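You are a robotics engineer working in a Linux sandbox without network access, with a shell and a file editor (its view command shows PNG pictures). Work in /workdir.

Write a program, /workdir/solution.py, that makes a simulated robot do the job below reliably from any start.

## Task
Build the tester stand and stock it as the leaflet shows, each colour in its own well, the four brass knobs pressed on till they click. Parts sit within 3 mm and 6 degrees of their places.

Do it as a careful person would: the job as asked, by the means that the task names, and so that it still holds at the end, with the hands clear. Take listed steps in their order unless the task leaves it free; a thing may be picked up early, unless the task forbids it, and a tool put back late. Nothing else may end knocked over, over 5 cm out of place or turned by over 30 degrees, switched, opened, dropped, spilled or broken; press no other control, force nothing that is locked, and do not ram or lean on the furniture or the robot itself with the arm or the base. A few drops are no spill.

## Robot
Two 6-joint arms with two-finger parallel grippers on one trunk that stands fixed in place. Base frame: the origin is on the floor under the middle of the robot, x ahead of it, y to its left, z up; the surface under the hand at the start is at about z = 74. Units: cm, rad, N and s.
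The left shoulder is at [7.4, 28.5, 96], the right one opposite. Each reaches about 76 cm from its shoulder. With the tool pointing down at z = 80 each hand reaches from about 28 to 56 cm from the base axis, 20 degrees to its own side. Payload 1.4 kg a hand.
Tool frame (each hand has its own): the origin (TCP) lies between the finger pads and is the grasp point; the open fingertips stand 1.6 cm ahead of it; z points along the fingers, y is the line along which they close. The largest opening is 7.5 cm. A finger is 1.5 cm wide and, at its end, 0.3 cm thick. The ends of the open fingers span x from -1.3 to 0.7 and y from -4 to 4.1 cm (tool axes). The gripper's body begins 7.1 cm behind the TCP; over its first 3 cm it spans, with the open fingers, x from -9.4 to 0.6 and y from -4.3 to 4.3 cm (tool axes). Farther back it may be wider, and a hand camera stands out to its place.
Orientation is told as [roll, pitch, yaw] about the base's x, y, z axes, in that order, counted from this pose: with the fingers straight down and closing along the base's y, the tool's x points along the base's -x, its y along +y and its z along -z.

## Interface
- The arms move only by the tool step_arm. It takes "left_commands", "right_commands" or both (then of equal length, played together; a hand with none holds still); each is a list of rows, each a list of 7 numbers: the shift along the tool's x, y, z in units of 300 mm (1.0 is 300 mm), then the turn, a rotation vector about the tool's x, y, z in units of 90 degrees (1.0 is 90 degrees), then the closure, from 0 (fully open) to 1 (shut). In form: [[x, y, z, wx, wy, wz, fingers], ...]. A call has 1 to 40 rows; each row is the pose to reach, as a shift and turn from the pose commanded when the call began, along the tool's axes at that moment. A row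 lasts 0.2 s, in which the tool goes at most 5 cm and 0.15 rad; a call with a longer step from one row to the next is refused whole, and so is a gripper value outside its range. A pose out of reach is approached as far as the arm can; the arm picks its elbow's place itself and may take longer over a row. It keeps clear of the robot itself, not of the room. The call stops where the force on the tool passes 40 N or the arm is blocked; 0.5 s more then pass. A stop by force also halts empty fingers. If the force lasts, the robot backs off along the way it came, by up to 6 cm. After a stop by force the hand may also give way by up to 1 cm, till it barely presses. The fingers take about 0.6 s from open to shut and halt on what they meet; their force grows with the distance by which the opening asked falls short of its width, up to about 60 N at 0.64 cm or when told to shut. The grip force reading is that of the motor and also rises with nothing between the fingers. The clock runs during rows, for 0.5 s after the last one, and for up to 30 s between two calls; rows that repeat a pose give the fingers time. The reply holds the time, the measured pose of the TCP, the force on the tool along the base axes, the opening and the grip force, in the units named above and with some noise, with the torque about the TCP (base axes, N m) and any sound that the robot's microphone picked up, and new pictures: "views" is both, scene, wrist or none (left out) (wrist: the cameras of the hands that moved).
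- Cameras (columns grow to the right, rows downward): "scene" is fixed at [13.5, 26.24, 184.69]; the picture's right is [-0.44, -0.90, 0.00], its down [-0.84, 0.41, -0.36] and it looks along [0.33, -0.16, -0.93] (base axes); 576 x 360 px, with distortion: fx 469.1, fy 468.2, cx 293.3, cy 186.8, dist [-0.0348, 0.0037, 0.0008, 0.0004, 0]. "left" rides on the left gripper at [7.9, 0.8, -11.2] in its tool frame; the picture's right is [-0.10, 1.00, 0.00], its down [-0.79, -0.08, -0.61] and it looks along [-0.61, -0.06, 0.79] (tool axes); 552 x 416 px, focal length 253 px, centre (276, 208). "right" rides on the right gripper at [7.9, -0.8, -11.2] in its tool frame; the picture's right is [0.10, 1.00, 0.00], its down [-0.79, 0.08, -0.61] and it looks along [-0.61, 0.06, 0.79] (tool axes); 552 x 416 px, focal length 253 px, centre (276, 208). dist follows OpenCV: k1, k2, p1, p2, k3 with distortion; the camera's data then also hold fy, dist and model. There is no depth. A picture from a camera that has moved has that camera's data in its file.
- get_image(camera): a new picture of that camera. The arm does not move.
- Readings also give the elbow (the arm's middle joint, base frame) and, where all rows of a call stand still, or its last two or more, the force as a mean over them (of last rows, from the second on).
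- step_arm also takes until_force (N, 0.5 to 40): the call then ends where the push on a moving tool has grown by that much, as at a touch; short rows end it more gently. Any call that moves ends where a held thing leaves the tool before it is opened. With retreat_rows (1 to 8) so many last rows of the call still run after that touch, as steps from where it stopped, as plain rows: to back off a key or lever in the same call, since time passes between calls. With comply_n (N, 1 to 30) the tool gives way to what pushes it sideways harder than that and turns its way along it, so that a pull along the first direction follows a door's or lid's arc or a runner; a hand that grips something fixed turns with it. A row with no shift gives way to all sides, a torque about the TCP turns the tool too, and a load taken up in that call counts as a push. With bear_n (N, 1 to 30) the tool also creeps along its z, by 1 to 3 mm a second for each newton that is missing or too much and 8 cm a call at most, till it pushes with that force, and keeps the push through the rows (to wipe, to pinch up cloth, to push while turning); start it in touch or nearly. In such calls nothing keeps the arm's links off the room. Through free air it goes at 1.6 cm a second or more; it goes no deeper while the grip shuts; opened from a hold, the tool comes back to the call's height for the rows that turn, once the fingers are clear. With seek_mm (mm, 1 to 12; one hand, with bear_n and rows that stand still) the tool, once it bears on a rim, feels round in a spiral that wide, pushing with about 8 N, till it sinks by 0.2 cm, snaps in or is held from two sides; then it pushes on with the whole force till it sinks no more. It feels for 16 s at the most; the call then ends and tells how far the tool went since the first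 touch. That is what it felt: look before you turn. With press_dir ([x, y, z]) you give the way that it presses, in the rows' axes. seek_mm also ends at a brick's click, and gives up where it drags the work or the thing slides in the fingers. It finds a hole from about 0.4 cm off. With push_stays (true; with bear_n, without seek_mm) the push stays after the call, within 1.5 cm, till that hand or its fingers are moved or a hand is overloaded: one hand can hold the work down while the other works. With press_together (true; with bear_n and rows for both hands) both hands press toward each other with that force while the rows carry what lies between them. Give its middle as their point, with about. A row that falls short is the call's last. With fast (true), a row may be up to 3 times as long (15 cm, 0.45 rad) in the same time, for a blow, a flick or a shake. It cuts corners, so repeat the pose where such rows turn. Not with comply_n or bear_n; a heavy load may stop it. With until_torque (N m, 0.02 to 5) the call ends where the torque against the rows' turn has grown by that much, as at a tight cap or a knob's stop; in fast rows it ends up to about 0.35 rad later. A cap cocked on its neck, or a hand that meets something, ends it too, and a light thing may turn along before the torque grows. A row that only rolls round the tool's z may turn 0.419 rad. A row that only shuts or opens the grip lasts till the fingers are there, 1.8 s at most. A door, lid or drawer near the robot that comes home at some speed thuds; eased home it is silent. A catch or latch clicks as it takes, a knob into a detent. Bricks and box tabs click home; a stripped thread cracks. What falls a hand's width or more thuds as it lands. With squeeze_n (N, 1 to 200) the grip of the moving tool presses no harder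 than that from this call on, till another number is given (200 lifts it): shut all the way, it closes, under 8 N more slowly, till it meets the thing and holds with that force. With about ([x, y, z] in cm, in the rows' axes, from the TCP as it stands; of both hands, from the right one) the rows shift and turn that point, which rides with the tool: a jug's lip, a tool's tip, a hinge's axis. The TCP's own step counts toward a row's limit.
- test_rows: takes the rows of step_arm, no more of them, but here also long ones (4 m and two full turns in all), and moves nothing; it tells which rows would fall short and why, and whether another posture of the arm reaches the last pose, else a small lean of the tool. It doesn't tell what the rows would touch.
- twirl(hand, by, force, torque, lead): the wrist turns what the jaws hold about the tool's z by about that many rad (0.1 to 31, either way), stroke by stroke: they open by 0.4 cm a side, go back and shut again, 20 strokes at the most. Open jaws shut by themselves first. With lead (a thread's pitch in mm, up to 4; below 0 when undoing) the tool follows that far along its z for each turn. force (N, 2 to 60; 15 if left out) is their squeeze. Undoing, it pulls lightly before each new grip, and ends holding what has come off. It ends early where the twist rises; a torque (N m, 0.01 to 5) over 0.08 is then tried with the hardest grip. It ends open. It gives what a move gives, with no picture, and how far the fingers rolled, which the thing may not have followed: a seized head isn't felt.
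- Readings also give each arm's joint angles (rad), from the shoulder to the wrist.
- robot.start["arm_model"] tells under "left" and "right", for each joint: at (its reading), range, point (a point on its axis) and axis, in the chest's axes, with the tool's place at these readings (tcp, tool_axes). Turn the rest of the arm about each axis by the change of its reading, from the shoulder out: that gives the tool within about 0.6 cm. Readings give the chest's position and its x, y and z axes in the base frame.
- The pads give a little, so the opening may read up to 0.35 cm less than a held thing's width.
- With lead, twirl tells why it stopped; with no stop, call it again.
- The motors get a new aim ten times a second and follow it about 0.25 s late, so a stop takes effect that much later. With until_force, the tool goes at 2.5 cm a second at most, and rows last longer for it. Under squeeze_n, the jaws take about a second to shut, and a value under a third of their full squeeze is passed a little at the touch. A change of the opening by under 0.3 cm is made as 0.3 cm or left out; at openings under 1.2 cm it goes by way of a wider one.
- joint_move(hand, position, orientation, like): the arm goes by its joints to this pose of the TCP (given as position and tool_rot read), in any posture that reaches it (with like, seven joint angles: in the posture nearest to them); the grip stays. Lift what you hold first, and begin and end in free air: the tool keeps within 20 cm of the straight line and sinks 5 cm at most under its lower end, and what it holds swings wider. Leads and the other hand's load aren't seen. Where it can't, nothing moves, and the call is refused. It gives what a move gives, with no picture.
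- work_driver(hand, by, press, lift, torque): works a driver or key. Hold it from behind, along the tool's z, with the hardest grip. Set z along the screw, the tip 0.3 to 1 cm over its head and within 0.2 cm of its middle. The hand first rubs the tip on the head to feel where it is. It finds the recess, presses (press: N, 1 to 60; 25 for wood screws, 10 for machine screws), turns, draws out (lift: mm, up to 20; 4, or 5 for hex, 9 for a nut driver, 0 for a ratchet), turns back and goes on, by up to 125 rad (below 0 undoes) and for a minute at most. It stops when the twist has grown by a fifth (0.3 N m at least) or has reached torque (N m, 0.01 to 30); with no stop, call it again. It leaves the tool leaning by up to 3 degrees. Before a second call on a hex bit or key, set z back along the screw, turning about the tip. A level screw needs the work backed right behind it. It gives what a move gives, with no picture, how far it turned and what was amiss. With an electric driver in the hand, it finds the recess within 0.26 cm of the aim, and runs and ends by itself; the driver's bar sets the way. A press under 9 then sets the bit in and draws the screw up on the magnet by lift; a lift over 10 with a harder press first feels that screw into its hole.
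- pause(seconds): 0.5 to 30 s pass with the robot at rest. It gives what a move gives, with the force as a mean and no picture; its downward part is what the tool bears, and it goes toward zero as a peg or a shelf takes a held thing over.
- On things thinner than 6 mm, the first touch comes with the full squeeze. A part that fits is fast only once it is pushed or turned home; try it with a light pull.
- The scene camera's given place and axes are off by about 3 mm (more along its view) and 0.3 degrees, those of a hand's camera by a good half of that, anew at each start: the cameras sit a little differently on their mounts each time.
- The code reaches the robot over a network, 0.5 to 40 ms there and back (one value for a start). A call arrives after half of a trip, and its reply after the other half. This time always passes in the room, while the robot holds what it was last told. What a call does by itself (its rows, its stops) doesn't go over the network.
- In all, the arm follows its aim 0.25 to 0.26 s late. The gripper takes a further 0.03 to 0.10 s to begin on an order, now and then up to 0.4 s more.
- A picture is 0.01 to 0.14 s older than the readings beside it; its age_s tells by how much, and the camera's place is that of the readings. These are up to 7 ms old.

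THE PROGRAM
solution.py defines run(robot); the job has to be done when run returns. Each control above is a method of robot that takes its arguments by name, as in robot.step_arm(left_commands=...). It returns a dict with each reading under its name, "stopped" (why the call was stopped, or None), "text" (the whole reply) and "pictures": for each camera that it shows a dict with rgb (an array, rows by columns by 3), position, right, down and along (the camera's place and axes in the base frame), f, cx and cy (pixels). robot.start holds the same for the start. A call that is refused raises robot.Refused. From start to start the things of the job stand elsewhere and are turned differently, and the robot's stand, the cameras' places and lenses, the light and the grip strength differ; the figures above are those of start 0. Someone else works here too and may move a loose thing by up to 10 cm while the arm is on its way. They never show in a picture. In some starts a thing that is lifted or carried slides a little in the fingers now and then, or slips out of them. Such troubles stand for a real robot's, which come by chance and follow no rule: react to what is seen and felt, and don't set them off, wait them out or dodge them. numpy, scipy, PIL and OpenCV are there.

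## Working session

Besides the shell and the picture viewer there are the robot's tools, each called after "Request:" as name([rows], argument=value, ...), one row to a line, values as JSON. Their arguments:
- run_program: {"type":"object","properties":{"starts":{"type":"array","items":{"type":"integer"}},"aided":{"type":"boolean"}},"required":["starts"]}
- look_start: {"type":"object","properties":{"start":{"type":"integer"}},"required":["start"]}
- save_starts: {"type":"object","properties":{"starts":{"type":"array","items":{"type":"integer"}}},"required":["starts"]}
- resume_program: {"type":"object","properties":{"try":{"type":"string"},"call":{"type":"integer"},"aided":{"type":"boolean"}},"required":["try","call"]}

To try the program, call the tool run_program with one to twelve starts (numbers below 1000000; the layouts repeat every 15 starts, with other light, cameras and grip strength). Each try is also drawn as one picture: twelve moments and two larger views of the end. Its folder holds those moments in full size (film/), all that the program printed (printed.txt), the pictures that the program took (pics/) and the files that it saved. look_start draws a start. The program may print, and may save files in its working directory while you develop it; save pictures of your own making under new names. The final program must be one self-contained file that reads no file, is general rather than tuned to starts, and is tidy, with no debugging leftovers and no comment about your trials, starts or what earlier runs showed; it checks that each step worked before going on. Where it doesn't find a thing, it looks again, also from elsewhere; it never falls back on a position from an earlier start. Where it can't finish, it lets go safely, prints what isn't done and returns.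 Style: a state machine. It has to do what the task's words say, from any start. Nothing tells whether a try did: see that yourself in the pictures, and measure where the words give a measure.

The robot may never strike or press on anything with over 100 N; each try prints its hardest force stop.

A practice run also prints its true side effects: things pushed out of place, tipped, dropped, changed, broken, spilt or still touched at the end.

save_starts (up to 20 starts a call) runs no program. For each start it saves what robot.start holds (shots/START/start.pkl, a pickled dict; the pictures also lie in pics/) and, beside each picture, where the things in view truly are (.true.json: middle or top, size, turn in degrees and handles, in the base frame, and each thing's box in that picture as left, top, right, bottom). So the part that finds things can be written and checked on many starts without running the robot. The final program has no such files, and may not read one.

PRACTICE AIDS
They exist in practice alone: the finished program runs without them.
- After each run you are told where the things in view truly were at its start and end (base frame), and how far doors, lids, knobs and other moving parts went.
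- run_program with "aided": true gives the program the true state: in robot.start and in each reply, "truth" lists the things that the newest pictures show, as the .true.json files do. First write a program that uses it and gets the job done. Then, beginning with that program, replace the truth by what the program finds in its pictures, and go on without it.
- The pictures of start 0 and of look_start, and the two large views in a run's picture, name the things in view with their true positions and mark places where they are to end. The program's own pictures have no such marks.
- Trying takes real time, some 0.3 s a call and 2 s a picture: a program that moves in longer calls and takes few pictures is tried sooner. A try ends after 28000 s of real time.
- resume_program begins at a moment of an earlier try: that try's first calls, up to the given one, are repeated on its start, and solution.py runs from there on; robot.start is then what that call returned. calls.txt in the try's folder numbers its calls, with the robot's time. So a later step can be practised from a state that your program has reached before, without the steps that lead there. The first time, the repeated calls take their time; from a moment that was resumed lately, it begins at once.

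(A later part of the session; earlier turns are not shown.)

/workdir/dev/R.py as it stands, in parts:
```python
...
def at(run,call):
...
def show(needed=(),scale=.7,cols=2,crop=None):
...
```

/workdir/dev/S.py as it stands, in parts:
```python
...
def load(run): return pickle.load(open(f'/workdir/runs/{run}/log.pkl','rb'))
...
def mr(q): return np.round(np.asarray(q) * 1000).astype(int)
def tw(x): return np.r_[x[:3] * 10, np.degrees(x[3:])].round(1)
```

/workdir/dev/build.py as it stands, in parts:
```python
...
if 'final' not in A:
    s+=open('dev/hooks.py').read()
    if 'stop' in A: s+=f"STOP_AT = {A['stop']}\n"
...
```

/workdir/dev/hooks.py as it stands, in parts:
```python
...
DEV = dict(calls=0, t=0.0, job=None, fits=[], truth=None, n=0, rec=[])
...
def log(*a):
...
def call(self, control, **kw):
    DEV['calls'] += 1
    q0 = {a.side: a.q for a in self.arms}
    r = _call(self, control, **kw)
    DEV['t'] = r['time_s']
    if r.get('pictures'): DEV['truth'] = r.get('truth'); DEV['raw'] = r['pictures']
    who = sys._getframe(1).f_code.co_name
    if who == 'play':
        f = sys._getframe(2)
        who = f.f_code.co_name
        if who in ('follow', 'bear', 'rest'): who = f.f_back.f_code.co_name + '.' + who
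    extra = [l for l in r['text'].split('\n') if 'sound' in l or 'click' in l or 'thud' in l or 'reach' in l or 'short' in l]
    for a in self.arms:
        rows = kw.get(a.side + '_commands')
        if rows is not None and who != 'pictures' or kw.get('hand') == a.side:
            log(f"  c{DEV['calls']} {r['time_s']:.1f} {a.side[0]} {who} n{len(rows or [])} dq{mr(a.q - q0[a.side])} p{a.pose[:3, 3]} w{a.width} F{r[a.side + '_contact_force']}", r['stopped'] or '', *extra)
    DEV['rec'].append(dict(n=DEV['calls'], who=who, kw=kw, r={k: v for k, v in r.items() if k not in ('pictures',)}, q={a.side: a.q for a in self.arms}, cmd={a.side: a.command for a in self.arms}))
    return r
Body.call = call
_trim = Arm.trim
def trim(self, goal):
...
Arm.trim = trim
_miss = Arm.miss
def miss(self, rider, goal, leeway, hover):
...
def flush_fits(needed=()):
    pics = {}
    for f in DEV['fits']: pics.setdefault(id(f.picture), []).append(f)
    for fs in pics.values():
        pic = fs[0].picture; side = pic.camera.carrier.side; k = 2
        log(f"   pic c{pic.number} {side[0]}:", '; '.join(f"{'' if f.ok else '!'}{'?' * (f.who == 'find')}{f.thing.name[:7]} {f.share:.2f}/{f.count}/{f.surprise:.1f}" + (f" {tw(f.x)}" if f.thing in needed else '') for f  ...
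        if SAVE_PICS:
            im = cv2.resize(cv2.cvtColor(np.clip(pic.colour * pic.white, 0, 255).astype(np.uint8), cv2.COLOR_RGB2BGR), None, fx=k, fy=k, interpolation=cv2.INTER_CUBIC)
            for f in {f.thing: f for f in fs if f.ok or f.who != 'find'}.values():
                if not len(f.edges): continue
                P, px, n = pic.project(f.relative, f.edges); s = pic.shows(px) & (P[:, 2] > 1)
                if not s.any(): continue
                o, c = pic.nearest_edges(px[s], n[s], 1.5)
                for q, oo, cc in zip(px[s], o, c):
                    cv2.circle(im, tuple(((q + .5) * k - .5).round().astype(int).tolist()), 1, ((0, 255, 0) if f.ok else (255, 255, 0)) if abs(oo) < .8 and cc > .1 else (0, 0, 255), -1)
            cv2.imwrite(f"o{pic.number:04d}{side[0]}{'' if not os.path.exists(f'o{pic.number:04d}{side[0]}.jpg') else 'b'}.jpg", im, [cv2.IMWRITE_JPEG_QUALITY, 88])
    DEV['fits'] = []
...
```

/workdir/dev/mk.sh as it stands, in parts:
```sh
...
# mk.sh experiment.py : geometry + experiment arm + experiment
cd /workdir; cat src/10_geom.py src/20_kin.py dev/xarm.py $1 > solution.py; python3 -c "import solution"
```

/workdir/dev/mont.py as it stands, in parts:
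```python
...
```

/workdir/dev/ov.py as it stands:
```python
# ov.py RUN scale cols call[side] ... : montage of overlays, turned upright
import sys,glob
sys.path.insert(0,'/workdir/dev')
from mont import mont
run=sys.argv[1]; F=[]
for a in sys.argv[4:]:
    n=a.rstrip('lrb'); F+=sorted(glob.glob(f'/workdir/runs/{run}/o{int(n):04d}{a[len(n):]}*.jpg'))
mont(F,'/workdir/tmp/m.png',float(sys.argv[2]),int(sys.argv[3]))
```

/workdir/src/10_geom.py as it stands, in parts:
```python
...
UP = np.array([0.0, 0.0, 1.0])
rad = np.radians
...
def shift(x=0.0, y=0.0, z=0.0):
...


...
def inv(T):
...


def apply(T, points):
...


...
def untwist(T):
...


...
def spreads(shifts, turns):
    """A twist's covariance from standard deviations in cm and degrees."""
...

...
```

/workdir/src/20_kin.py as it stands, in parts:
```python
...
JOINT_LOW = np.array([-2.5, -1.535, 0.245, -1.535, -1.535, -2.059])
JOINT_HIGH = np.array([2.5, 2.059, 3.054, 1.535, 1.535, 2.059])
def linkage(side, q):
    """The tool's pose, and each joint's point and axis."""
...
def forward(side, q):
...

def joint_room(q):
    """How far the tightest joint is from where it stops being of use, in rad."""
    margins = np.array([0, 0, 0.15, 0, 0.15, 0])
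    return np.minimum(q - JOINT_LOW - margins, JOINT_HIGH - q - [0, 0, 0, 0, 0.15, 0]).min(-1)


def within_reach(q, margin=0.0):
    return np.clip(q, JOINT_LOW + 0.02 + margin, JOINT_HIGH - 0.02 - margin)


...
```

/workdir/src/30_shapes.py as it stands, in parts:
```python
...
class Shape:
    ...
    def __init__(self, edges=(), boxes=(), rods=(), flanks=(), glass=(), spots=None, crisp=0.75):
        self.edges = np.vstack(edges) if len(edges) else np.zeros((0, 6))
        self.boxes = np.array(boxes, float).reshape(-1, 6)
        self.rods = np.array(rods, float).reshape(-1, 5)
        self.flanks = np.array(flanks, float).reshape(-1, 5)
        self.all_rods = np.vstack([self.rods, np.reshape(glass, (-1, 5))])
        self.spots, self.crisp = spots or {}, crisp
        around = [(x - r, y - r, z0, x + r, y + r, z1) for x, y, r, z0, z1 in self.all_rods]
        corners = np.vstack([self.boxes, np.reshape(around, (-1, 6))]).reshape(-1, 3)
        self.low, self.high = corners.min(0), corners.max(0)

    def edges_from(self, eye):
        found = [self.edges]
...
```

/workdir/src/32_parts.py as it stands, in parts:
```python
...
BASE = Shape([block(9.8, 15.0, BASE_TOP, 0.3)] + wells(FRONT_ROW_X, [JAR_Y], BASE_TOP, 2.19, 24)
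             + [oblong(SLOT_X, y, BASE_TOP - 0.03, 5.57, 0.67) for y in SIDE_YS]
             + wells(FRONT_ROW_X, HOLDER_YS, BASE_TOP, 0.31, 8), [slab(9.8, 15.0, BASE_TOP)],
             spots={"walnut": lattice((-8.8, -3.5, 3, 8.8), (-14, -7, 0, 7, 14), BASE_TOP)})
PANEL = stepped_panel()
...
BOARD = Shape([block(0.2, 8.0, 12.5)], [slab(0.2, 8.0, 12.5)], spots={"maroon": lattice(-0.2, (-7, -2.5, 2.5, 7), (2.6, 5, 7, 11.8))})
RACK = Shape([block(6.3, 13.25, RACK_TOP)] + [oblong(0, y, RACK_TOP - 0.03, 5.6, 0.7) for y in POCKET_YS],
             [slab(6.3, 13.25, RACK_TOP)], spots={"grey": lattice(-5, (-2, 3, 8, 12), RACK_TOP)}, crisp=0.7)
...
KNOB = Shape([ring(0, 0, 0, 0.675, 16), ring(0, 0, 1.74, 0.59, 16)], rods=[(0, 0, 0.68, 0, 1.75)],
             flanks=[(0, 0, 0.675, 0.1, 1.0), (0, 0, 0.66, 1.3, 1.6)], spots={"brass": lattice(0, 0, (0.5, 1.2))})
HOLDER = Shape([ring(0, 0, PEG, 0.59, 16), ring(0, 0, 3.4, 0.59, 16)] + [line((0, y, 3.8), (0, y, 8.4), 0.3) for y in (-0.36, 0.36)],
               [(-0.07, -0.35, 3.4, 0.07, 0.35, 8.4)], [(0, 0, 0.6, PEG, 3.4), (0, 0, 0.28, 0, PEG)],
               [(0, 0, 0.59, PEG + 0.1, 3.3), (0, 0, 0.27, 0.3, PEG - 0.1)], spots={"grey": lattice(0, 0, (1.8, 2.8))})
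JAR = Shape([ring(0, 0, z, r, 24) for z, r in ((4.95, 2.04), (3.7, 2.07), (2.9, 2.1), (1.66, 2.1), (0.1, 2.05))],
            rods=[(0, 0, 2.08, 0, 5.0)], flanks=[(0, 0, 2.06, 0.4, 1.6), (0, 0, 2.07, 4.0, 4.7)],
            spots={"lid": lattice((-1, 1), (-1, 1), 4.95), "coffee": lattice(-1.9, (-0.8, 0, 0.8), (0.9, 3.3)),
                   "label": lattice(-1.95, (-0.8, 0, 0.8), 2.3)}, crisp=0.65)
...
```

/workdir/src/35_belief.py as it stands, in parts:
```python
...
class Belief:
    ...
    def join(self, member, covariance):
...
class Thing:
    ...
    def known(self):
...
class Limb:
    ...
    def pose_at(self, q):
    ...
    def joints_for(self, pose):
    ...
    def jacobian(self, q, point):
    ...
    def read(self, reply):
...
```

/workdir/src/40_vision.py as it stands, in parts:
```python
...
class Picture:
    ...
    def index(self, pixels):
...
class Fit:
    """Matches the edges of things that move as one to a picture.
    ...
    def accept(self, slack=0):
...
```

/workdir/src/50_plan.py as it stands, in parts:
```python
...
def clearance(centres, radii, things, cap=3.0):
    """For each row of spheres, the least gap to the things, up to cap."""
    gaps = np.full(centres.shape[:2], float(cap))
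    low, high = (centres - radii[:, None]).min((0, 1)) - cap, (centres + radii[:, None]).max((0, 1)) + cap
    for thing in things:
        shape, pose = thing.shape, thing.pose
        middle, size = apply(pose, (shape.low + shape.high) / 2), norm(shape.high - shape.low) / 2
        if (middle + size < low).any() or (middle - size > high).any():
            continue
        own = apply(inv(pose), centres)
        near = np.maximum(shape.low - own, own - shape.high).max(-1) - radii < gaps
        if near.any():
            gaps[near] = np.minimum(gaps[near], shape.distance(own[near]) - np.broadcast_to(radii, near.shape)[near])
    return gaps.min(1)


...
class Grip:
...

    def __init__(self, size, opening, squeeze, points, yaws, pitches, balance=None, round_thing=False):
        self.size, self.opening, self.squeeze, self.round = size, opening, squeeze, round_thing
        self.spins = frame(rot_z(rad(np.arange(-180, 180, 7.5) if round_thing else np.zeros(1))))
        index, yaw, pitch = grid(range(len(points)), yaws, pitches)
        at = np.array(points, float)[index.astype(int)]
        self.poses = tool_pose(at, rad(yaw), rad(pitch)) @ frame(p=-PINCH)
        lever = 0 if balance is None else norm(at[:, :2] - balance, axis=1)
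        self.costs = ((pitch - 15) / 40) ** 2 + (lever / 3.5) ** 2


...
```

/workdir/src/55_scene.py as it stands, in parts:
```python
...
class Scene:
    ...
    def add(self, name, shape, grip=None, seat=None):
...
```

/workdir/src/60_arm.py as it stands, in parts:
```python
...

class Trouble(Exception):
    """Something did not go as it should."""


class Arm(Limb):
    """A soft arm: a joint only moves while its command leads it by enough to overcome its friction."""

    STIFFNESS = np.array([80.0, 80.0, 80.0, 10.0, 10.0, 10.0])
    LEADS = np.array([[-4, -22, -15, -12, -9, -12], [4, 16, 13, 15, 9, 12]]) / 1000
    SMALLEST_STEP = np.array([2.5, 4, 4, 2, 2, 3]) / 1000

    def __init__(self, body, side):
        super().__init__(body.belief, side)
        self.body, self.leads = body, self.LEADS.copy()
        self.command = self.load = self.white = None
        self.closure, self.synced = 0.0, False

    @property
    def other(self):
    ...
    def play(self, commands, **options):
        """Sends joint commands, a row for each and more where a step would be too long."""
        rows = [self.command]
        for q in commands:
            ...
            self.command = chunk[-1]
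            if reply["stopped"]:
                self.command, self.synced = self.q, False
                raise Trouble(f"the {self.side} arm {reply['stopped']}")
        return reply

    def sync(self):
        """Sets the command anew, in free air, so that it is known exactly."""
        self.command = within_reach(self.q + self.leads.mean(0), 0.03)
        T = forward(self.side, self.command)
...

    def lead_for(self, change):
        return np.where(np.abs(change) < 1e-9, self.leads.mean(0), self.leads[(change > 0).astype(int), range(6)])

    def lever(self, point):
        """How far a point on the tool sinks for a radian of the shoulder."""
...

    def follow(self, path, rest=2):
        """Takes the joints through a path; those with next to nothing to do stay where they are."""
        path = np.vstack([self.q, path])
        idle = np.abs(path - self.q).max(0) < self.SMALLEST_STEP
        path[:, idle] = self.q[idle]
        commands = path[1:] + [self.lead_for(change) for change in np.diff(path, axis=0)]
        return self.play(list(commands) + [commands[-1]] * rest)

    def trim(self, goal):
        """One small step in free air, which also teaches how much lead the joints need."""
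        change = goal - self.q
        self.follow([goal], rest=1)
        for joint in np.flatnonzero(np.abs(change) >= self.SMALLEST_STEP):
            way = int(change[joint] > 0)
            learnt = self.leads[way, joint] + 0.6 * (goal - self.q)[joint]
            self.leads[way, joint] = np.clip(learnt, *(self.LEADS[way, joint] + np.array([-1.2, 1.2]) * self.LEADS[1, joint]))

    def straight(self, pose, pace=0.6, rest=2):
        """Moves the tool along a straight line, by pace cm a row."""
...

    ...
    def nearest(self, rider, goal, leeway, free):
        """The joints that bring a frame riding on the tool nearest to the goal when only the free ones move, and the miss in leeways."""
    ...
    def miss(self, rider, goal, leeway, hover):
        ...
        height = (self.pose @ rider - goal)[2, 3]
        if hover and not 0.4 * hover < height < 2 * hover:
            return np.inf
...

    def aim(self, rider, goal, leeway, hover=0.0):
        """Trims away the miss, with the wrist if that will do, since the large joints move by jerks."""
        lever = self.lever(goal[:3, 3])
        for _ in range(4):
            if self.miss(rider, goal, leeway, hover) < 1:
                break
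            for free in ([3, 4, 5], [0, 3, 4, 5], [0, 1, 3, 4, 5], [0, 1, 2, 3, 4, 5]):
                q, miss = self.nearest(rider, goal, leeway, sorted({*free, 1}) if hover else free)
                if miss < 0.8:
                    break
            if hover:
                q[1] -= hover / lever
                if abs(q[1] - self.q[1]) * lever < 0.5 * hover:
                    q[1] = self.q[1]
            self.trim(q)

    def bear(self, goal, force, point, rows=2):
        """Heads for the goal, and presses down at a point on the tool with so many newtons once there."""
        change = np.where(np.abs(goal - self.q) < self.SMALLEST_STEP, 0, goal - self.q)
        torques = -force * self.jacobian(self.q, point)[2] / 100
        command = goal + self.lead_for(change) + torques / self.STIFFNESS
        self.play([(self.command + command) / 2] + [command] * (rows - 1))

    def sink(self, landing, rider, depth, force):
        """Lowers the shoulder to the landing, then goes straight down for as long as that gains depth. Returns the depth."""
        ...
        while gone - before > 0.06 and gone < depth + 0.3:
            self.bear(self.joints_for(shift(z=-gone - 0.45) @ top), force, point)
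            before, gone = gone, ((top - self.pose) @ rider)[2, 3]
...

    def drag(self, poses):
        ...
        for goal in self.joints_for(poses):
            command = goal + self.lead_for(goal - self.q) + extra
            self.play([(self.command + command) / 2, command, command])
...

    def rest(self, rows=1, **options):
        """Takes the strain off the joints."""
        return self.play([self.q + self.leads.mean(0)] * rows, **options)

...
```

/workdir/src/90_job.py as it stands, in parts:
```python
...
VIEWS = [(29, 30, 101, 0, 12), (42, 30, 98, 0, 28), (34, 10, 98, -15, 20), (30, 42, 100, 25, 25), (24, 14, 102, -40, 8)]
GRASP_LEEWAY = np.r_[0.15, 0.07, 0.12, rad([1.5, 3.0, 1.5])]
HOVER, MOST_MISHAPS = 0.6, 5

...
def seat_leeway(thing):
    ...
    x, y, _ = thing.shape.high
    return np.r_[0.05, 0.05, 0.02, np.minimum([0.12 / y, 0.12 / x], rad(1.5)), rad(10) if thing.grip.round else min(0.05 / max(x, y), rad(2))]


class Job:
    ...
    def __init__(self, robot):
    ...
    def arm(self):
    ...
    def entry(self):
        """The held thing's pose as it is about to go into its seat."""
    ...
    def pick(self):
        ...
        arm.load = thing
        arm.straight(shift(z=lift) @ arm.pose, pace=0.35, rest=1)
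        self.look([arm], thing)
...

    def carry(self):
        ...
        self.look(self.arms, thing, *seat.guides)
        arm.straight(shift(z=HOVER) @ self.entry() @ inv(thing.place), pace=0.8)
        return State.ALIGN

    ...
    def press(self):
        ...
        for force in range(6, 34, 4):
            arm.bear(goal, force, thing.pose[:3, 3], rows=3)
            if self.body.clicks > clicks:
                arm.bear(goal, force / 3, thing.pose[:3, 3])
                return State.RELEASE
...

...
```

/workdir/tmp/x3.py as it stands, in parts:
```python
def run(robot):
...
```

View /workdir/tmp/m.png

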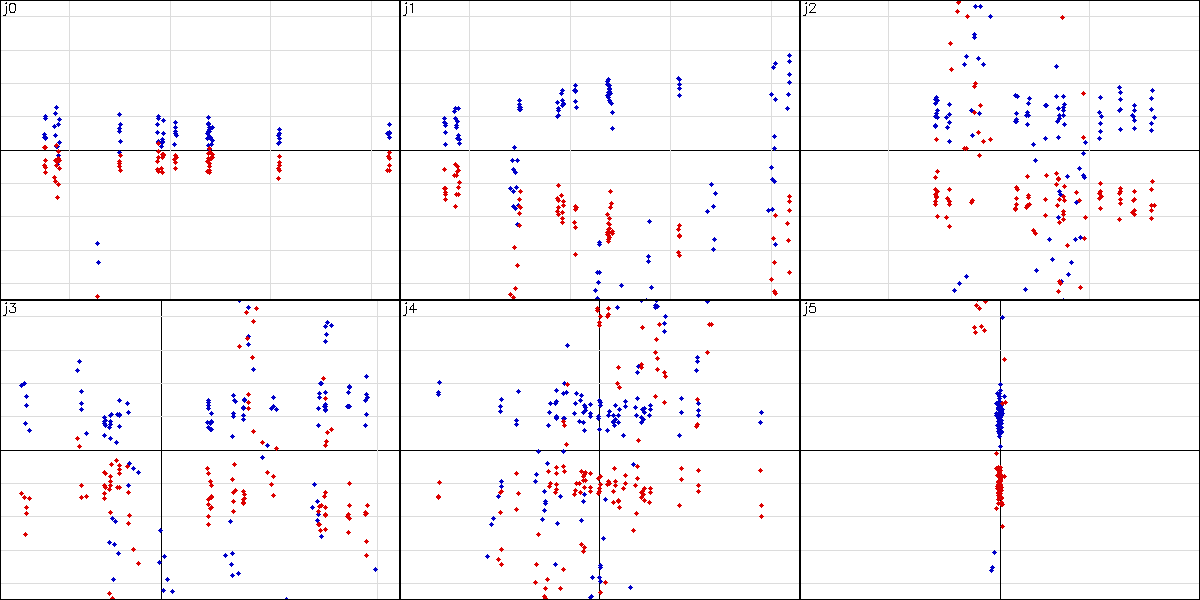

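```bash
cd /workdir && cat > tmp/x3b.py <<'E'
exec(open('/workdir/dev/S.py').read())
np.set_printoptions(precision=2,floatmode='fixed')
for s in (6,):
    for i,res in enumerate(pickle.load(open(f'runs/015_start{s}/x3.pkl','rb'))):
        if 8<i<20: q,c=res[0][0]; print(i,mr(c),mr(c-q),forward('left',c)[:3,3],tw(untwist(inv(forward('left',c))@forward('left',q))), tw(untwist(inv(forward('right',res[0][1][1]))@forward('right',res[0][1][0]))))
D=[]
for s in (6,3,8):
    for res in pickle.load(open(f'runs/015_start{s}/x3.pkl','rb'))[:15]:
        for a,side in enumerate(('left','right')):
            q=res[0][a][0]; T,P,A=linkage(side,q)
            if np.abs(res[0][a][1]-q).max()<.04: D.append((s,a,q,(res[0][a][1]-res[0][a][0])*1000,(res[1][a][1]-res[1][a][0])*1000,-jacobian(side,q,apply(T,(-3,0,-10)))[2]))
for j in range(6):
    lev=np.array([d[5][j] for d in D]); hi=np.array([d[3][j] for d in D]); lo=np.array([d[4][j] for d in D]); st=np.array([d[0]*2+d[1] for d in D])
    X=np.c_[np.ones(len(lev)),lev*(j in(1,2,3,4)),np.abs(lev)*(j in(3,4))]
    for nm,y in (('mid',(hi+lo)/2),('half',(hi-lo)/2)):
        c=np.linalg.lstsq(X,y,rcond=None)[0]; r=y-X@c
        print(j,nm,c,'sd',r.std().round(1),'per arm',np.array([r[st==k].mean() for k in np.unique(st)]).round(1),'lever',lev.min().round(),lev.max().round())
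E
python3 tmp/x3b.py; sed -n '40,56p' runs/015_start6/calls.txt | cut -c1-200
```

```text
9 [ 330 -385 2360  834  169  395] [11 12  8 15 15 18] [26.21 35.73 92.25] [-7.00  1.70 -2.80 -1.30 -1.50 -0.10] [-8.40 -1.70 -3.00  0.30 -1.90 -0.60]
10 [ 226 1011  592 1097  -58 -113] [  5  12 -16  -2  12  10] [59.86 42.87 91.63] [ 1.90 -0.80 -2.80 -0.60  0.20 -0.30] [-8.30 -1.20 -8.60 -0.70 -1.80 -0.20]
11 [ -759  -333  2447   857  -874 -1283] [ 3  5 11 14  8 10] [27.32 23.64 92.23] [-5.30 -6.50 -2.20  1.10 -0.80 -1.80] [-1.90  5.10 -2.30 -1.20  0.70  0.90]
12 [-480 -996 2819  422 -251 -173] [  55 -118  105  -57  153  260] [26.09 23.37 91.89] [-17.60   0.40  -2.90  -7.00   1.10 -11.60] [-19.20   1.10  -3.90   5.80   1.40   9.00]
13 [ -544    -6  2047  1004  -366 -1191] [ -96 -120   63  -66  -76  104] [30.33 17.81 92.22] [-4.40  3.00 19.30 -6.60  6.60 -8.90] [-4.10 -3.70 16.30  6.80  7.80  8.80]
14 [-356  319 1673  949 -131 -496] [-107 -100   27  -42  -44   92] [39.89 17.50 92.08] [ -1.20  26.40  28.50  -2.30   7.00 -10.60] [ -3.70 -26.50  25.40   1.20   6.90  10.90]
15 [-142  576 1301 1167  -69 -489] [-114  -71  -46   -4  -15   78] [45.50 23.42 92.09] [  1.00  41.00  37.30  -3.10   6.70 -10.50] [ -1.50 -39.30  33.40   1.40   7.00  10.80]
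16 [-149   87 2256  -27 -625 -452] [ -90  -69    3 -109   45  121] [46.30 32.22 91.67] [ 29.40  46.40  21.50 -10.30   6.00  -3.90] [ 30.10 -44.80  19.90   9.80   7.00   4.20]
17 [  53  905  833  896 -355 -513] [-119  -28 -132   32   36   68] [61.82 36.72 91.53] [22.50 72.10 52.50 -9.00  5.20 -6.90] [ 21.00 -78.10  51.20   8.30   6.00   7.20]
18 [-337 -136 2164  918 -191 -672] [-75 -97  34 -61 -35 125] [29.17 22.39 92.26] [  2.70   9.10  13.40  -4.10   6.70 -10.10] [ 3.10 -6.30 11.20  3.40  7.50 10.20]
19 [  80  257 1809  619 -229 -396] [-96 -60 -42 -34  45  94] [45.73 35.31 91.84] [23.70 47.30 28.30 -8.00  6.00 -8.40] [ 23.50 -49.20  26.00   6.80   6.50   8.70]
0 mid [0.51 0.00 0.00] sd 2.6 per arm [ 0.50 -0.00  0.80 -1.80  0.70 -0.10] lever -0.0 -0.0
0 half [4.31 0.00 0.00] sd 1.5 per arm [-0.80 -0.30  0.60 -0.20  0.40  0.40] lever -0.0 -0.0
1 mid [-1.77 -0.01  0.00] sd 2.8 per arm [-0.50  0.30 -0.50  0.40  0.20  0.20] lever 18.0 52.0
1 half [1.70 0.48 0.00] sd 3.4 per arm [-1.10 -0.50  1.00  0.40  0.20  0.00] lever 18.0 52.0
2 mid [ 1.71 -0.14  0.00] sd 3.9 per arm [ 0.90 -1.20 -0.70 -0.10 -0.40  1.60] lever 22.0 33.0
2 half [11.89 -0.00  0.00] sd 4.6 per arm [ 1.50  1.40 -0.60 -1.60  0.70 -1.30] lever 22.0 33.0
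3 mid [-0.25 -0.03 -0.20] sd 3.0 per arm [-1.20  0.20  0.30 -0.50  1.60 -0.40] lever -3.0 10.0
3 half [8.61 0.42 0.55] sd 3.4 per arm [ 0.90 -1.00 -1.90  1.20  0.10  0.70] lever -3.0 10.0
4 mid [ 0.06 -0.38  0.03] sd 2.2 per arm [ 0.60  0.10  0.50 -0.90  0.30 -0.70] lever -4.0 4.0
4 half [10.54 -0.30  0.72] sd 2.1 per arm [-0.90  0.70  0.10  0.70 -1.50  1.10] lever -4.0 4.0
5 mid [0.04 0.00 0.00] sd 2.5 per arm [ 1.70 -0.90  0.90 -1.90  1.10 -1.00] lever -0.0 0.0
5 half [10.57  0.00  0.00] sd 2.5 per arm [-1.80 -1.40  1.50 -0.30  0.40  1.60] lever -0.0 0.0
40 94.3 s step_arm
41 96.8 s step_arm
42 98.6 s step_arm
43 99.5 s step_arm
44 101.8 s step_arm
45 104.1 s step_arm
46 106.4 s step_arm
47 108.8 s step_arm
48 111.1 s step_arm
49 113.4 s step_arm
50 115.1 s step_arm
51 117.5 s step_arm
52 119.8 s step_arm
53 122.7 s step_arm
54 125.0 s step_arm
55 127.3 s step_arm
56 130.8 s step_arm
```

```bash
cd /workdir && grep -h -i -E "reach|short" runs/00*/printed.txt | sort | uniq -c | sort -rn | head -8 | cut -c1-400; python3 - <<'E'
import pickle,glob
seen=set()
for f in glob.glob('/workdir/runs/00[2-8]*/log.pkl'):
    for l in pickle.load(open(f,'rb')):
        r=l['r'] if isinstance(l,dict) and 'r' in l else None
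        if not r: continue
        for line in r['text'].split('\n'):
            k=line.split(':')[0][:25]
            if k not in seen and not any(w in k for w in('position','rot','force','torque','width','angles','elbow','chest','time_s')): seen.add(k); print(f.split('/')[-2],line[:300],'| stopped:',r['stopped'])
    del l
E
```

```text
      1 {'stopped': None, 'text': 'left hand would fall short: row 1 (row 1: joint 4 at its end (1 is at the shoulder); short by 34.2 cm and 0.0 rad; no clear posture reaches the last pose from here)', 'left hand would fall short': 'row 1 (row 1: joint 4 at its end (1 is at the shoulder); short by 34.2 cm and 0.0 rad; no clear posture reaches the last pose from here)', 'truth': [{'name': 'tester s
      1 right hand out of reach, approached as far as the arm can: row 5 (row 5: joint 4 at its end (1 is at the shoulder); short by 0.6 cm and 0.0 rad)
      1 chest axes: [[1.0, 0.0, 0.0], [0.0, 1.0, 0.0], [0.0, 0.0, 1.0]] dict_keys(['stopped', 'text', 'time_s', 'left_position', 'left_tool_rot', 'left_contact_force', 'left_wrist_torque', 'left_width', 'left_gripper_force', 'left_joint angles', 'left_elbow', 'right_position', 'right_tool_rot', 'right_contact_force', 'right_wrist_torque', 'right_width', 'right_gripper_force', 'right_joint angles',
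007_start1 left joints allow a turn about the tool's z of: [2.094, -2.094] | stopped: None
007_start1 right joints allow a turn about the tool's z of: [2.269, -2.094] | stopped: NoneTraceback (most recent call last):
  File "<stdin>", line 7, in <module>
KeyError: 'text'
```

```bash
cd /workdir && python3 - <<'E'
import re
p='src/20_kin.py'; s=open(p).read()
old=s[s.index('def joint_room'):s.index('def within_reach')]
s=s.replace(old,'''def joint_room(q):
    """How far the tightest joint is from where it stops being of use, in rad."""
    return np.minimum(q - JOINT_LOW - [0, 0.7, 0.17, 0, 0.15, 0], JOINT_HIGH - q - [0, 0, 0.4, 0, 0.15, 0]).min(-1)


''')
open(p,'w').write(s)

p='src/60_arm.py'; s=open(p).read()
s=s.replace('''    LEADS = np.array([[-4, -22, -15, -12, -9, -12], [4, 16, 13, 15, 9, 12]]) / 1000
    SMALLEST_STEP = np.array([2.5, 4, 4, 2, 2, 3]) / 1000
''','''    FRICTION = np.array([4.3, 1.7, 12, 8.6, 10.5, 10.6]) / 1000
    FRICTION_PER_CM = np.array([0, 0.48, 0, 0.8, 0.6, 0]) / 1000
    SMALLEST_STEP = np.array([2.5, 4, 4, 3, 3, 3]) / 1000
    RUN_UP = np.array([7, 8, 8, 14, 14, 12]) / 1000
''')
s=s.replace("self.body, self.leads = body, self.LEADS.copy()","self.body, self.drift = body, np.zeros(6)")
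s=s.replace('''            if reply["stopped"]:
                self.command, self.synced = self.q, False
                raise Trouble(f"the {self.side} arm {reply['stopped']}")''','''            if reply["stopped"] or "out of reach" in reply["text"]:
                self.command, self.synced = self.q, False
                raise Trouble(f"the {self.side} arm {reply['stopped'] or 'fell short'}")''')
s=s.replace("within_reach(self.q + self.leads.mean(0), 0.03)","within_reach(self.command_for(self.q), 0.03)")
old=s[s.index('    def lead_for'):s.index('    def lever')]
s=s.replace(old,'''    def lead_against(self, q, force, point):
        """The lead with which the joints exert a force at a point."""
        return force @ self.jacobian(q, point)[:3] / 100 / self.STIFFNESS

    def command_for(self, q, heading=0):
        """The command that brings the joints to q when they come with the signs of heading; for zero, that keeps them there."""
        pose = self.pose_at(q)
        levers = np.abs(self.jacobian(q, apply(pose, HAND_MIDDLE))[2])
        command = q + self.drift + np.sign(heading) * (self.FRICTION + self.FRICTION_PER_CM * levers)
        if self.load:
            command += self.lead_against(q, self.load.grip.weight * UP, apply(pose @ self.load.place, self.load.shape.middle))
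        return command

''')
old=s[s.index('    def follow'):s.index('    def straight')]
s=s.replace(old,'''    def follow(self, path, rest=2):
        """Takes the joints through a path; those with next to nothing to do stay where they are."""
        path = np.vstack([self.q, path])
        idle = np.abs(path - self.q).max(0) < self.SMALLEST_STEP
        path[:, idle] = self.q[idle]
        commands = [self.command_for(q, q - before) for before, q in zip(path, path[1:])]
        return self.play(commands + commands[-1:] * rest)

    def approach(self, goal):
        """Backs off the joints that have to move and brings them in from their usual side; learns from what they miss."""
        moving = (goal != self.q).astype(float)
        run_up = self.RUN_UP * moving
        self.play([self.command_for(goal - run_up, -moving)] * 2
                  + [self.command_for(goal - share * run_up, moving) for share in (1, 0.5, 0, 0, 0)])
        self.drift += 0.4 * moving * np.clip(goal - self.q, -self.RUN_UP * 2, self.RUN_UP * 2)

''')
old=s[s.index('    def aim'):s.index('    def sink')]
s=s.replace(old,'''    def aim(self, rider, goal, leeway, hover=0.0):
        """Works at the miss until it is small, with no more joints than need be, since each comes to rest a little at random."""
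        for attempt in range(10):
            if self.miss(rider, goal, leeway, hover) < 1 + 0.06 * attempt:
                break
            for free in ([0, 4, 5], [3], [0, 3, 4, 5], [1, 2, 3], [0, 1, 2, 3, 4, 5]):
                q, miss = self.nearest(rider, goal, leeway, sorted({*free, 1}) if hover else free)
                if miss < 0.7:
                    break
            if hover:
                q[1] -= hover / self.lever(goal[:3, 3])
                if 1 not in free and abs(q[1] - self.q[1]) * self.lever(goal[:3, 3]) < 0.4 * hover:
                    q[1] = self.q[1]
            self.approach(q)

    def bear(self, goal, force, point, rows=2):
        """Heads for the goal, and exerts a force at a point on the tool once there."""
        heading = np.where(np.abs(goal - self.q) < self.SMALLEST_STEP, 0, goal - self.q)
        command = self.command_for(goal, heading) + self.lead_against(goal, force, point)
        self.play([(self.command + command) / 2] + [command] * (rows - 1))

''')
s=s.replace("self.joints_for(shift(z=-gone - 0.45) @ top), force, point)","self.joints_for(shift(z=-gone - 0.45) @ top), -force * UP, point)")
s=s.replace("command = goal + self.lead_for(goal - self.q) + extra","command = self.command_for(goal, goal - self.q) + extra")
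s=s.replace("self.play([self.q + self.leads.mean(0)] * rows, **options)","self.play([self.command_for(self.q)] * rows, **options)")
s=s.replace("if hover and not 0.4 * hover < height < 2 * hover:","if hover and not 0.35 * hover < height < 1.8 * hover:")
s=s.replace('''class Trouble(Exception):''','''HAND_MIDDLE = (-3.0, 0.0, -10.0)


class Trouble(Exception):''')
open(p,'w').write(s)

p='src/30_shapes.py'; s=open(p).read()
s=s.replace("        self.low, self.high = corners.min(0), corners.max(0)\n","        self.low, self.high = corners.min(0), corners.max(0)\n        self.middle = (self.low + self.high) / 2\n")
open(p,'w').write(s)

p='src/50_plan.py'; s=open(p).read()
s=s.replace("apply(pose, (shape.low + shape.high) / 2)","apply(pose, shape.middle)")
s=s.replace("def __init__(self, size, opening, squeeze, points,","def __init__(self, size, opening, squeeze, weight, points,")
s=s.replace("self.size, self.opening, self.squeeze, self.round = size, opening, squeeze, round_thing","self.size, self.opening, self.squeeze, self.weight, self.round = size, opening, squeeze, weight, round_thing")
for k,w in dict(PANEL=.6,PLAIN=1.2,SLOTTED=1.3,BOARD=.5,KNOB=.1,HOLDER=.1,TESTER=.5,JAR=.7,BASE=0,RACK=0).items():
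    s=re.sub(rf"({k}_GRIP = Grip\([\d.]+, [\d.]+, \d+, )",rf"\g<1>{w}, ",s)
open(p,'w').write(s)

p='src/90_job.py'; s=open(p).read()
s=s.replace("GRASP_LEEWAY = np.r_[0.15, 0.07, 0.12, rad([1.5, 3.0, 1.5])]","GRASP_LEEWAY = np.r_[0.2, 0.13, 0.16, rad([1.5, 3.0, 1.5])]")
s=s.replace("HOVER, MOST_MISHAPS = 0.6, 5","HOVER, MOST_MISHAPS = 0.9, 5")
s=s.replace("np.r_[0.05, 0.05, 0.02,","np.r_[0.07, 0.07, 0.02,")
s=s.replace("arm.bear(goal, force, thing","arm.bear(goal, -force * UP, thing").replace("arm.bear(goal, force / 3, thing","arm.bear(goal, -force / 3 * UP, thing")
s=s.replace("arm.straight(shift(z=HOVER) @ self.entry()","arm.straight(shift(z=HOVER + 0.3) @ self.entry()")
s=s.replace("arm.straight(shift(z=lift) @ arm.pose, pace=0.35, rest=1)","arm.straight(shift(z=lift + 0.5) @ arm.pose, pace=0.4, rest=1)")
open(p,'w').write(s)

p='dev/hooks.py'; s=open(p).read()
old=s[s.index('_trim = Arm.trim'):s.index('_miss = Arm.miss')]
s=s.replace(old,'''_approach = Arm.approach
def approach(self, goal):
    free = ''.join(str(j) for j in range(6) if goal[j] != self.q[j]); DEV['quiet'] = True
    try: _approach(self, goal)
    finally: DEV['quiet'] = False
    log(f"  c{DEV['calls']} app {free} left{mr(goal - self.q)} {((self.pose_at(goal) - self.pose)[:3, 3] * 10).round(1)} drift{mr(self.drift)}")
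Arm.approach = approach
''')
s=s.replace("        if rows is not None and who != 'pictures' or kw.get('hand') == a.side:","        if (rows is not None and who != 'pictures' or kw.get('hand') == a.side) and (not DEV.get('quiet') or r['stopped'] or extra):")
s=s.replace("""if f.ok or f.who != 'find'))
        if SAVE""","""if (f.thing in needed or f.who == 'find' and f.ok or f.who != 'find' and (not f.ok or f.surprise > 3))))
        if SAVE""")
open(p,'w').write(s)
E
grep -n "_GRIP = " src/50_plan.py | cut -c1-90; python3 dev/build.py stop=16
```

```text
180:PANEL_GRIP = Grip(1.2, 2.6, 45, 0.6, [(x, 0, z) for x in (1.2, 2.2, 3.4) for z in (6.5
183:PLAIN_GRIP = Grip(5.0, 6.8, 50, 1.2, lattice(0, (-2, 0, 2, 4), 1.3), (-90, 90), SHELF_
184:SLOTTED_GRIP = Grip(5.6, 7.4, 50, 1.3, lattice(0, (-2, 0, 2, 4), 1.3), (-90, 90), SHEL
185:BOARD_GRIP = Grip(0.4, 2.6, 60, 0.5, lattice(0, (0, 2, 3.5, 5, 6.3), (10.5, 9)), -90, 
186:KNOB_GRIP = Grip(1.36, 3.0, 45, 0.1, [(0, 0, 1.3)], 0, range(10, 60, 5), round_thing=T
187:HOLDER_GRIP = Grip(1.2, 2.6, 25, 0.1, [(0, 0, 2.6)], range(-60, 61, 10), range(10, 60,
188:TESTER_GRIP = Grip(1.7, 3.8, 30, 0.5, [(0, 0, 7.3)], 0, range(10, 65, 5), round_thing=
189:JAR_GRIP = Grip(4.15, 6.2, 30, 0.7, [(0, 0, 3.4)], 0, range(10, 60, 5), round_thing=Tr
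190:BASE_GRIP = Grip(3.95, 5.4, 60, 0, [(FRONT_ROW_X, 13.05, BASE_TOP + 0.4)], 0, range(5,
191:RACK_GRIP = Grip(4.1, 5.2, 60, 0, lattice((-4.0, -2.0), np.mean(POCKET_YS), RACK_TOP +
1886 lines
```

Request:
run_program(starts=[6], aided=true)

```text
start 6: the program ran to its end; ended at 55 s after 22 calls; force stops 0; side effects: none; picture: runs/016_start6/film.png
truly, at the start (base frame, cm): tester stand base middle [45.4, -2.8, 75.2], turned -91.0 degrees; stepped side panel middle [64.0, 20.0, 80.2], turned -91.0 degrees; stepped side panel middle [63.9, 14.5, 80.2], turned -91.0 degrees; plain shelf middle [35.9, 31.2, 74.7], turned -100.0 degrees; slotted shelf middle [51.8, 34.0, 74.7], turned -87.0 degrees; name board middle [62.6, 30.3, 80.6], turned -91.0 degrees; pink tester middle [47.0, -29.7, 78.1], turned 108.0 degrees; purple tester middle [33.3, -22.3, 78.1], turned -101.0 degrees; red tester middle [45.7, -38.5, 78.1], turned 172.0 degrees; green tester middle [33.6, -38.2, 78.1], turned -11.0 degrees; orange tester middle [40.7, -24.4, 78.1], turned 84.0 degrees; blue tester middle [40.0, -30.4, 78.1], turned -36.0 degrees; blotter holder middle [58.2, -26.8, 78.8], turned -79.0 degrees; blotter holder middle [59.0, -31.3, 78.8], turned -79.0 degrees; blotter holder middle [59.9, -35.7, 78.8], turned -79.0 degrees; blotter holder middle [60.8, -40.1, 78.8], turned -79.0 degrees
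truly, at the end (base frame, cm): tester stand base middle [45.4, -2.8, 75.2], turned -91.0 degrees; stepped side panel middle [64.0, 20.0, 80.2], turned -91.0 degrees; stepped side panel middle [63.9, 14.5, 80.2], turned -91.0 degrees; plain shelf middle [35.9, 31.2, 74.7], turned -100.0 degrees; slotted shelf middle [51.8, 34.0, 74.7], turned -87.0 degrees; name board middle [62.6, 30.3, 80.6], turned -91.0 degrees; pink tester middle [47.0, -29.7, 78.1], turned 108.0 degrees; purple tester middle [33.3, -22.3, 78.1], turned -101.0 degrees; red tester middle [45.7, -38.5, 78.1], turned 172.0 degrees; green tester middle [33.6, -38.2, 78.1], turned -11.0 degrees; orange tester middle [40.7, -24.4, 78.1], turned 84.0 degrees; blue tester middle [40.0, -30.4, 78.1], turned -36.0 degrees; blotter holder middle [58.2, -26.8, 78.8], turned -79.0 degrees; blotter holder middle [59.0, -31.3, 78.8], turned -79.0 degrees; blotter holder middle [59.9, -35.7, 78.8], turned -79.0 degrees; blotter holder middle [60.8, -40.1, 78.8], turned -79.0 degrees
Not done: the side panel isn't to be seen
```

```bash
cd /workdir && tail -n +14 runs/016_start6/log.txt | cut -c1-250; python3 dev/ov.py 016_start6 0.6 2 13 16 19 22
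```

```text
   pic c10 r: 
   pic c10 r: !leaflet 0.91/185/0.7
     ['green tester', 'orange tester', 'blue tester', 'pink tester', 'purple tester', 'red tester']
== c10 t28 PLAN side panel (20)
     left cost 1.0 pinch [-1.   0.   3.2] pitch 40 cpu 0.1 
== c10 t28 PICK side panel (20)
  c11 33.5 r travel.follow n20 dq[  -52 -1074   658   891  -127  -143] p[ 28.69 -29.98 100.94] w7.5 F[2.1, 2.0, 2.3] 
  c12 38.0 l travel.follow n19 dq[-312  866 -464 -609 -189 -274] p[61.27 14.48 82.67] w2.6 F[-9.4, 2.0, 0.9] 
   pic c13 l: !rack 0.62/308/4.5; easel 0.86/50/3.7; !side pa 0.63/164/4.0 [-2.1  3.4 -1.6 -0.  -0.9  0.6]; side pa 0.71/161/2.6 [-8.4  3.5 -0.7 -0.3 -2.6  0.8]
      true [18.2  17.62  6.2 ] z[74.6, 85.8] yaw0 est [17.48 17.91  6.04] yaw0.9
  c14 41.1 l straight.follow n7 dq[  -7  103   47 -216  -24  -18] p[62.23 14.66 78.11] w2.6 F[-0.2, 0.6, 3.7] 
   pic c15 l: !rack 0.47/207/5.3; side pa 0.71/95/3.7 [-6.6 -3.   2.5  0.3  2.4 -0.2]
      true [18.2  17.62  6.2 ] z[74.6, 85.8] yaw0 est [17.41 17.9   6.02] yaw0.4
     miss 3.0 [ 0.4 -2.3 -3.7 -0.2  1.9  0.3] h-0.24
  c16 app 012345 left[-1  3  2 -4 -5  3] [-0.3  0.4 -1.5] drift[ 0  1  1 -2 -2  1]
  c17 app 123 left[ 2 -2 -5 -3  2  1] [2.8 0.1 2.7] drift[ 0  0 -1 -3 -2  1]
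  c18 app 0345 left[ 1  4 -2 11  4  2] [-2.3  0.6 -2.9] drift[ 0  0 -1  1  0  2]
  c19 app 3 left[2 0 1 6 3 1] [-1.3  1.5 -1.3] drift[ 0  0 -1  4  0  2]
  c20 app 0345 left[ 3 -1  1  5  2  3] [-0.9  1.7 -0.6] drift[ 1  0 -1  6  1  3]
  c21 app 0345 left[-1  1 -2  1 -5 -1] [0.4 0.2 0.1] drift[ 1  0 -1  6 -1  3]
   pic c22 l: !rack 0.32/225/3.5; !side pa 0.58/103/3.7 [-1.9 -2.8  1.1  0.5  0.3 -0. ]; !side pa 0.66/100/1.6 [ 2.4 -1.   1.9  2.4  1.9  0.2]
      true [18.2  17.62  6.2 ] z[74.6, 85.8] yaw0 est [16.32 18.49  6.04] yaw0.1
== c22 t55 RECOVER side panel (20) TROUBLE the side panel isn't to be seen
== end c22 t55
```

View /workdir/tmp/m.png

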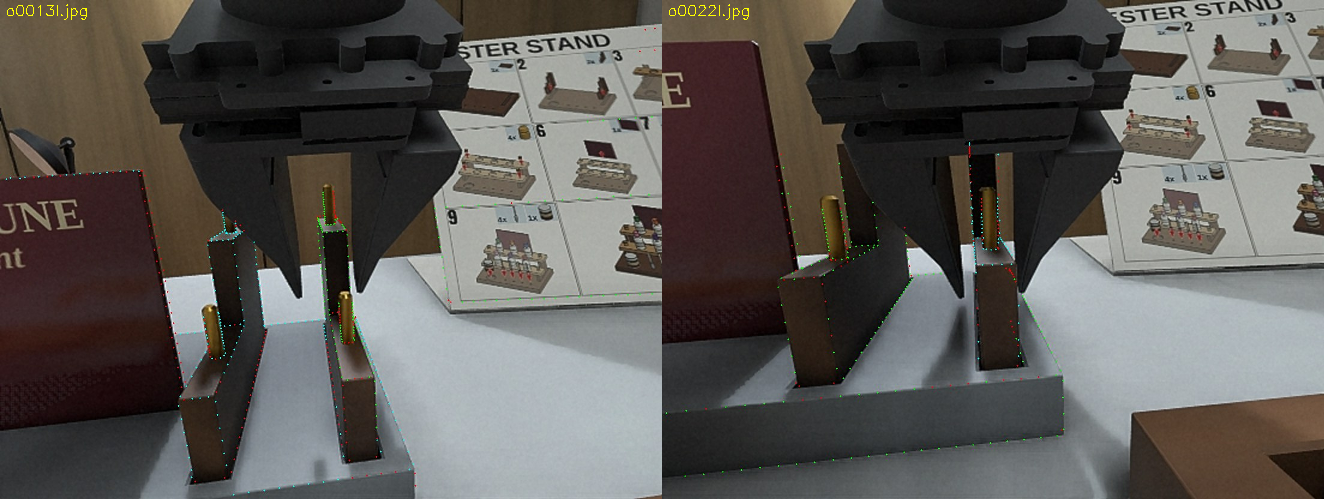

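```bash
cd /workdir && cat > tmp/v1.py <<'E'
exec(open('/workdir/dev/R.py').read())
ims=[]
for c in (13,22):
    job,pics,truth=at('016_start6',c); pic=pics['left']; sc=job.scene
    sc.panels[0].place=sc.panels[0].seat.place
    for k in range(3):
        f=Fit(pic,[sc.rack],sc.known(),spreads(.5,2)).run(); f.accept()
    for t in sc.panels+[sc.board]:
        g=Fit(pic,[t],sc.known(),spreads(.15,1.5)).run(); g.accept(); print(t.name,g.share,tw(untwist(inv(t.seat.place)@t.place)))
    print(f.share)
    for g in DEV['fits']: g.thing=g.thing
    show((),1,1); ims.append(cv2.imread('tmp/m.png')[200:832,:800])
cv2.imwrite('tmp/m.png',np.hstack(ims))
E
python3 tmp/v1.py
```

```text
side panel 0.7716049382716049 [ 0.1 -1.2  2.6 -0.3 -0.   0.3]
side panel 0.8273381294964028 [-1.   0.1  2.5 -0.2  0.2  0. ]
name board 0.9206349206349206 [-0.6  1.3  1.9 -0.5  0.3 -0.3]
0.8037383177570093
   pic c13 l: 
side panel 0.7962962962962963 [ 0.6  0.1  0.2  0.1 -0.1  0. ]
side panel 0.8222222222222222 [ 0.4  0.6  0.1 -0.1  0.2 -0.1]
name board 1.0 [-0.5  1.5  0.  -0.2  0.2  0.6]
0.8198198198198198
   pic c22 l: 
```

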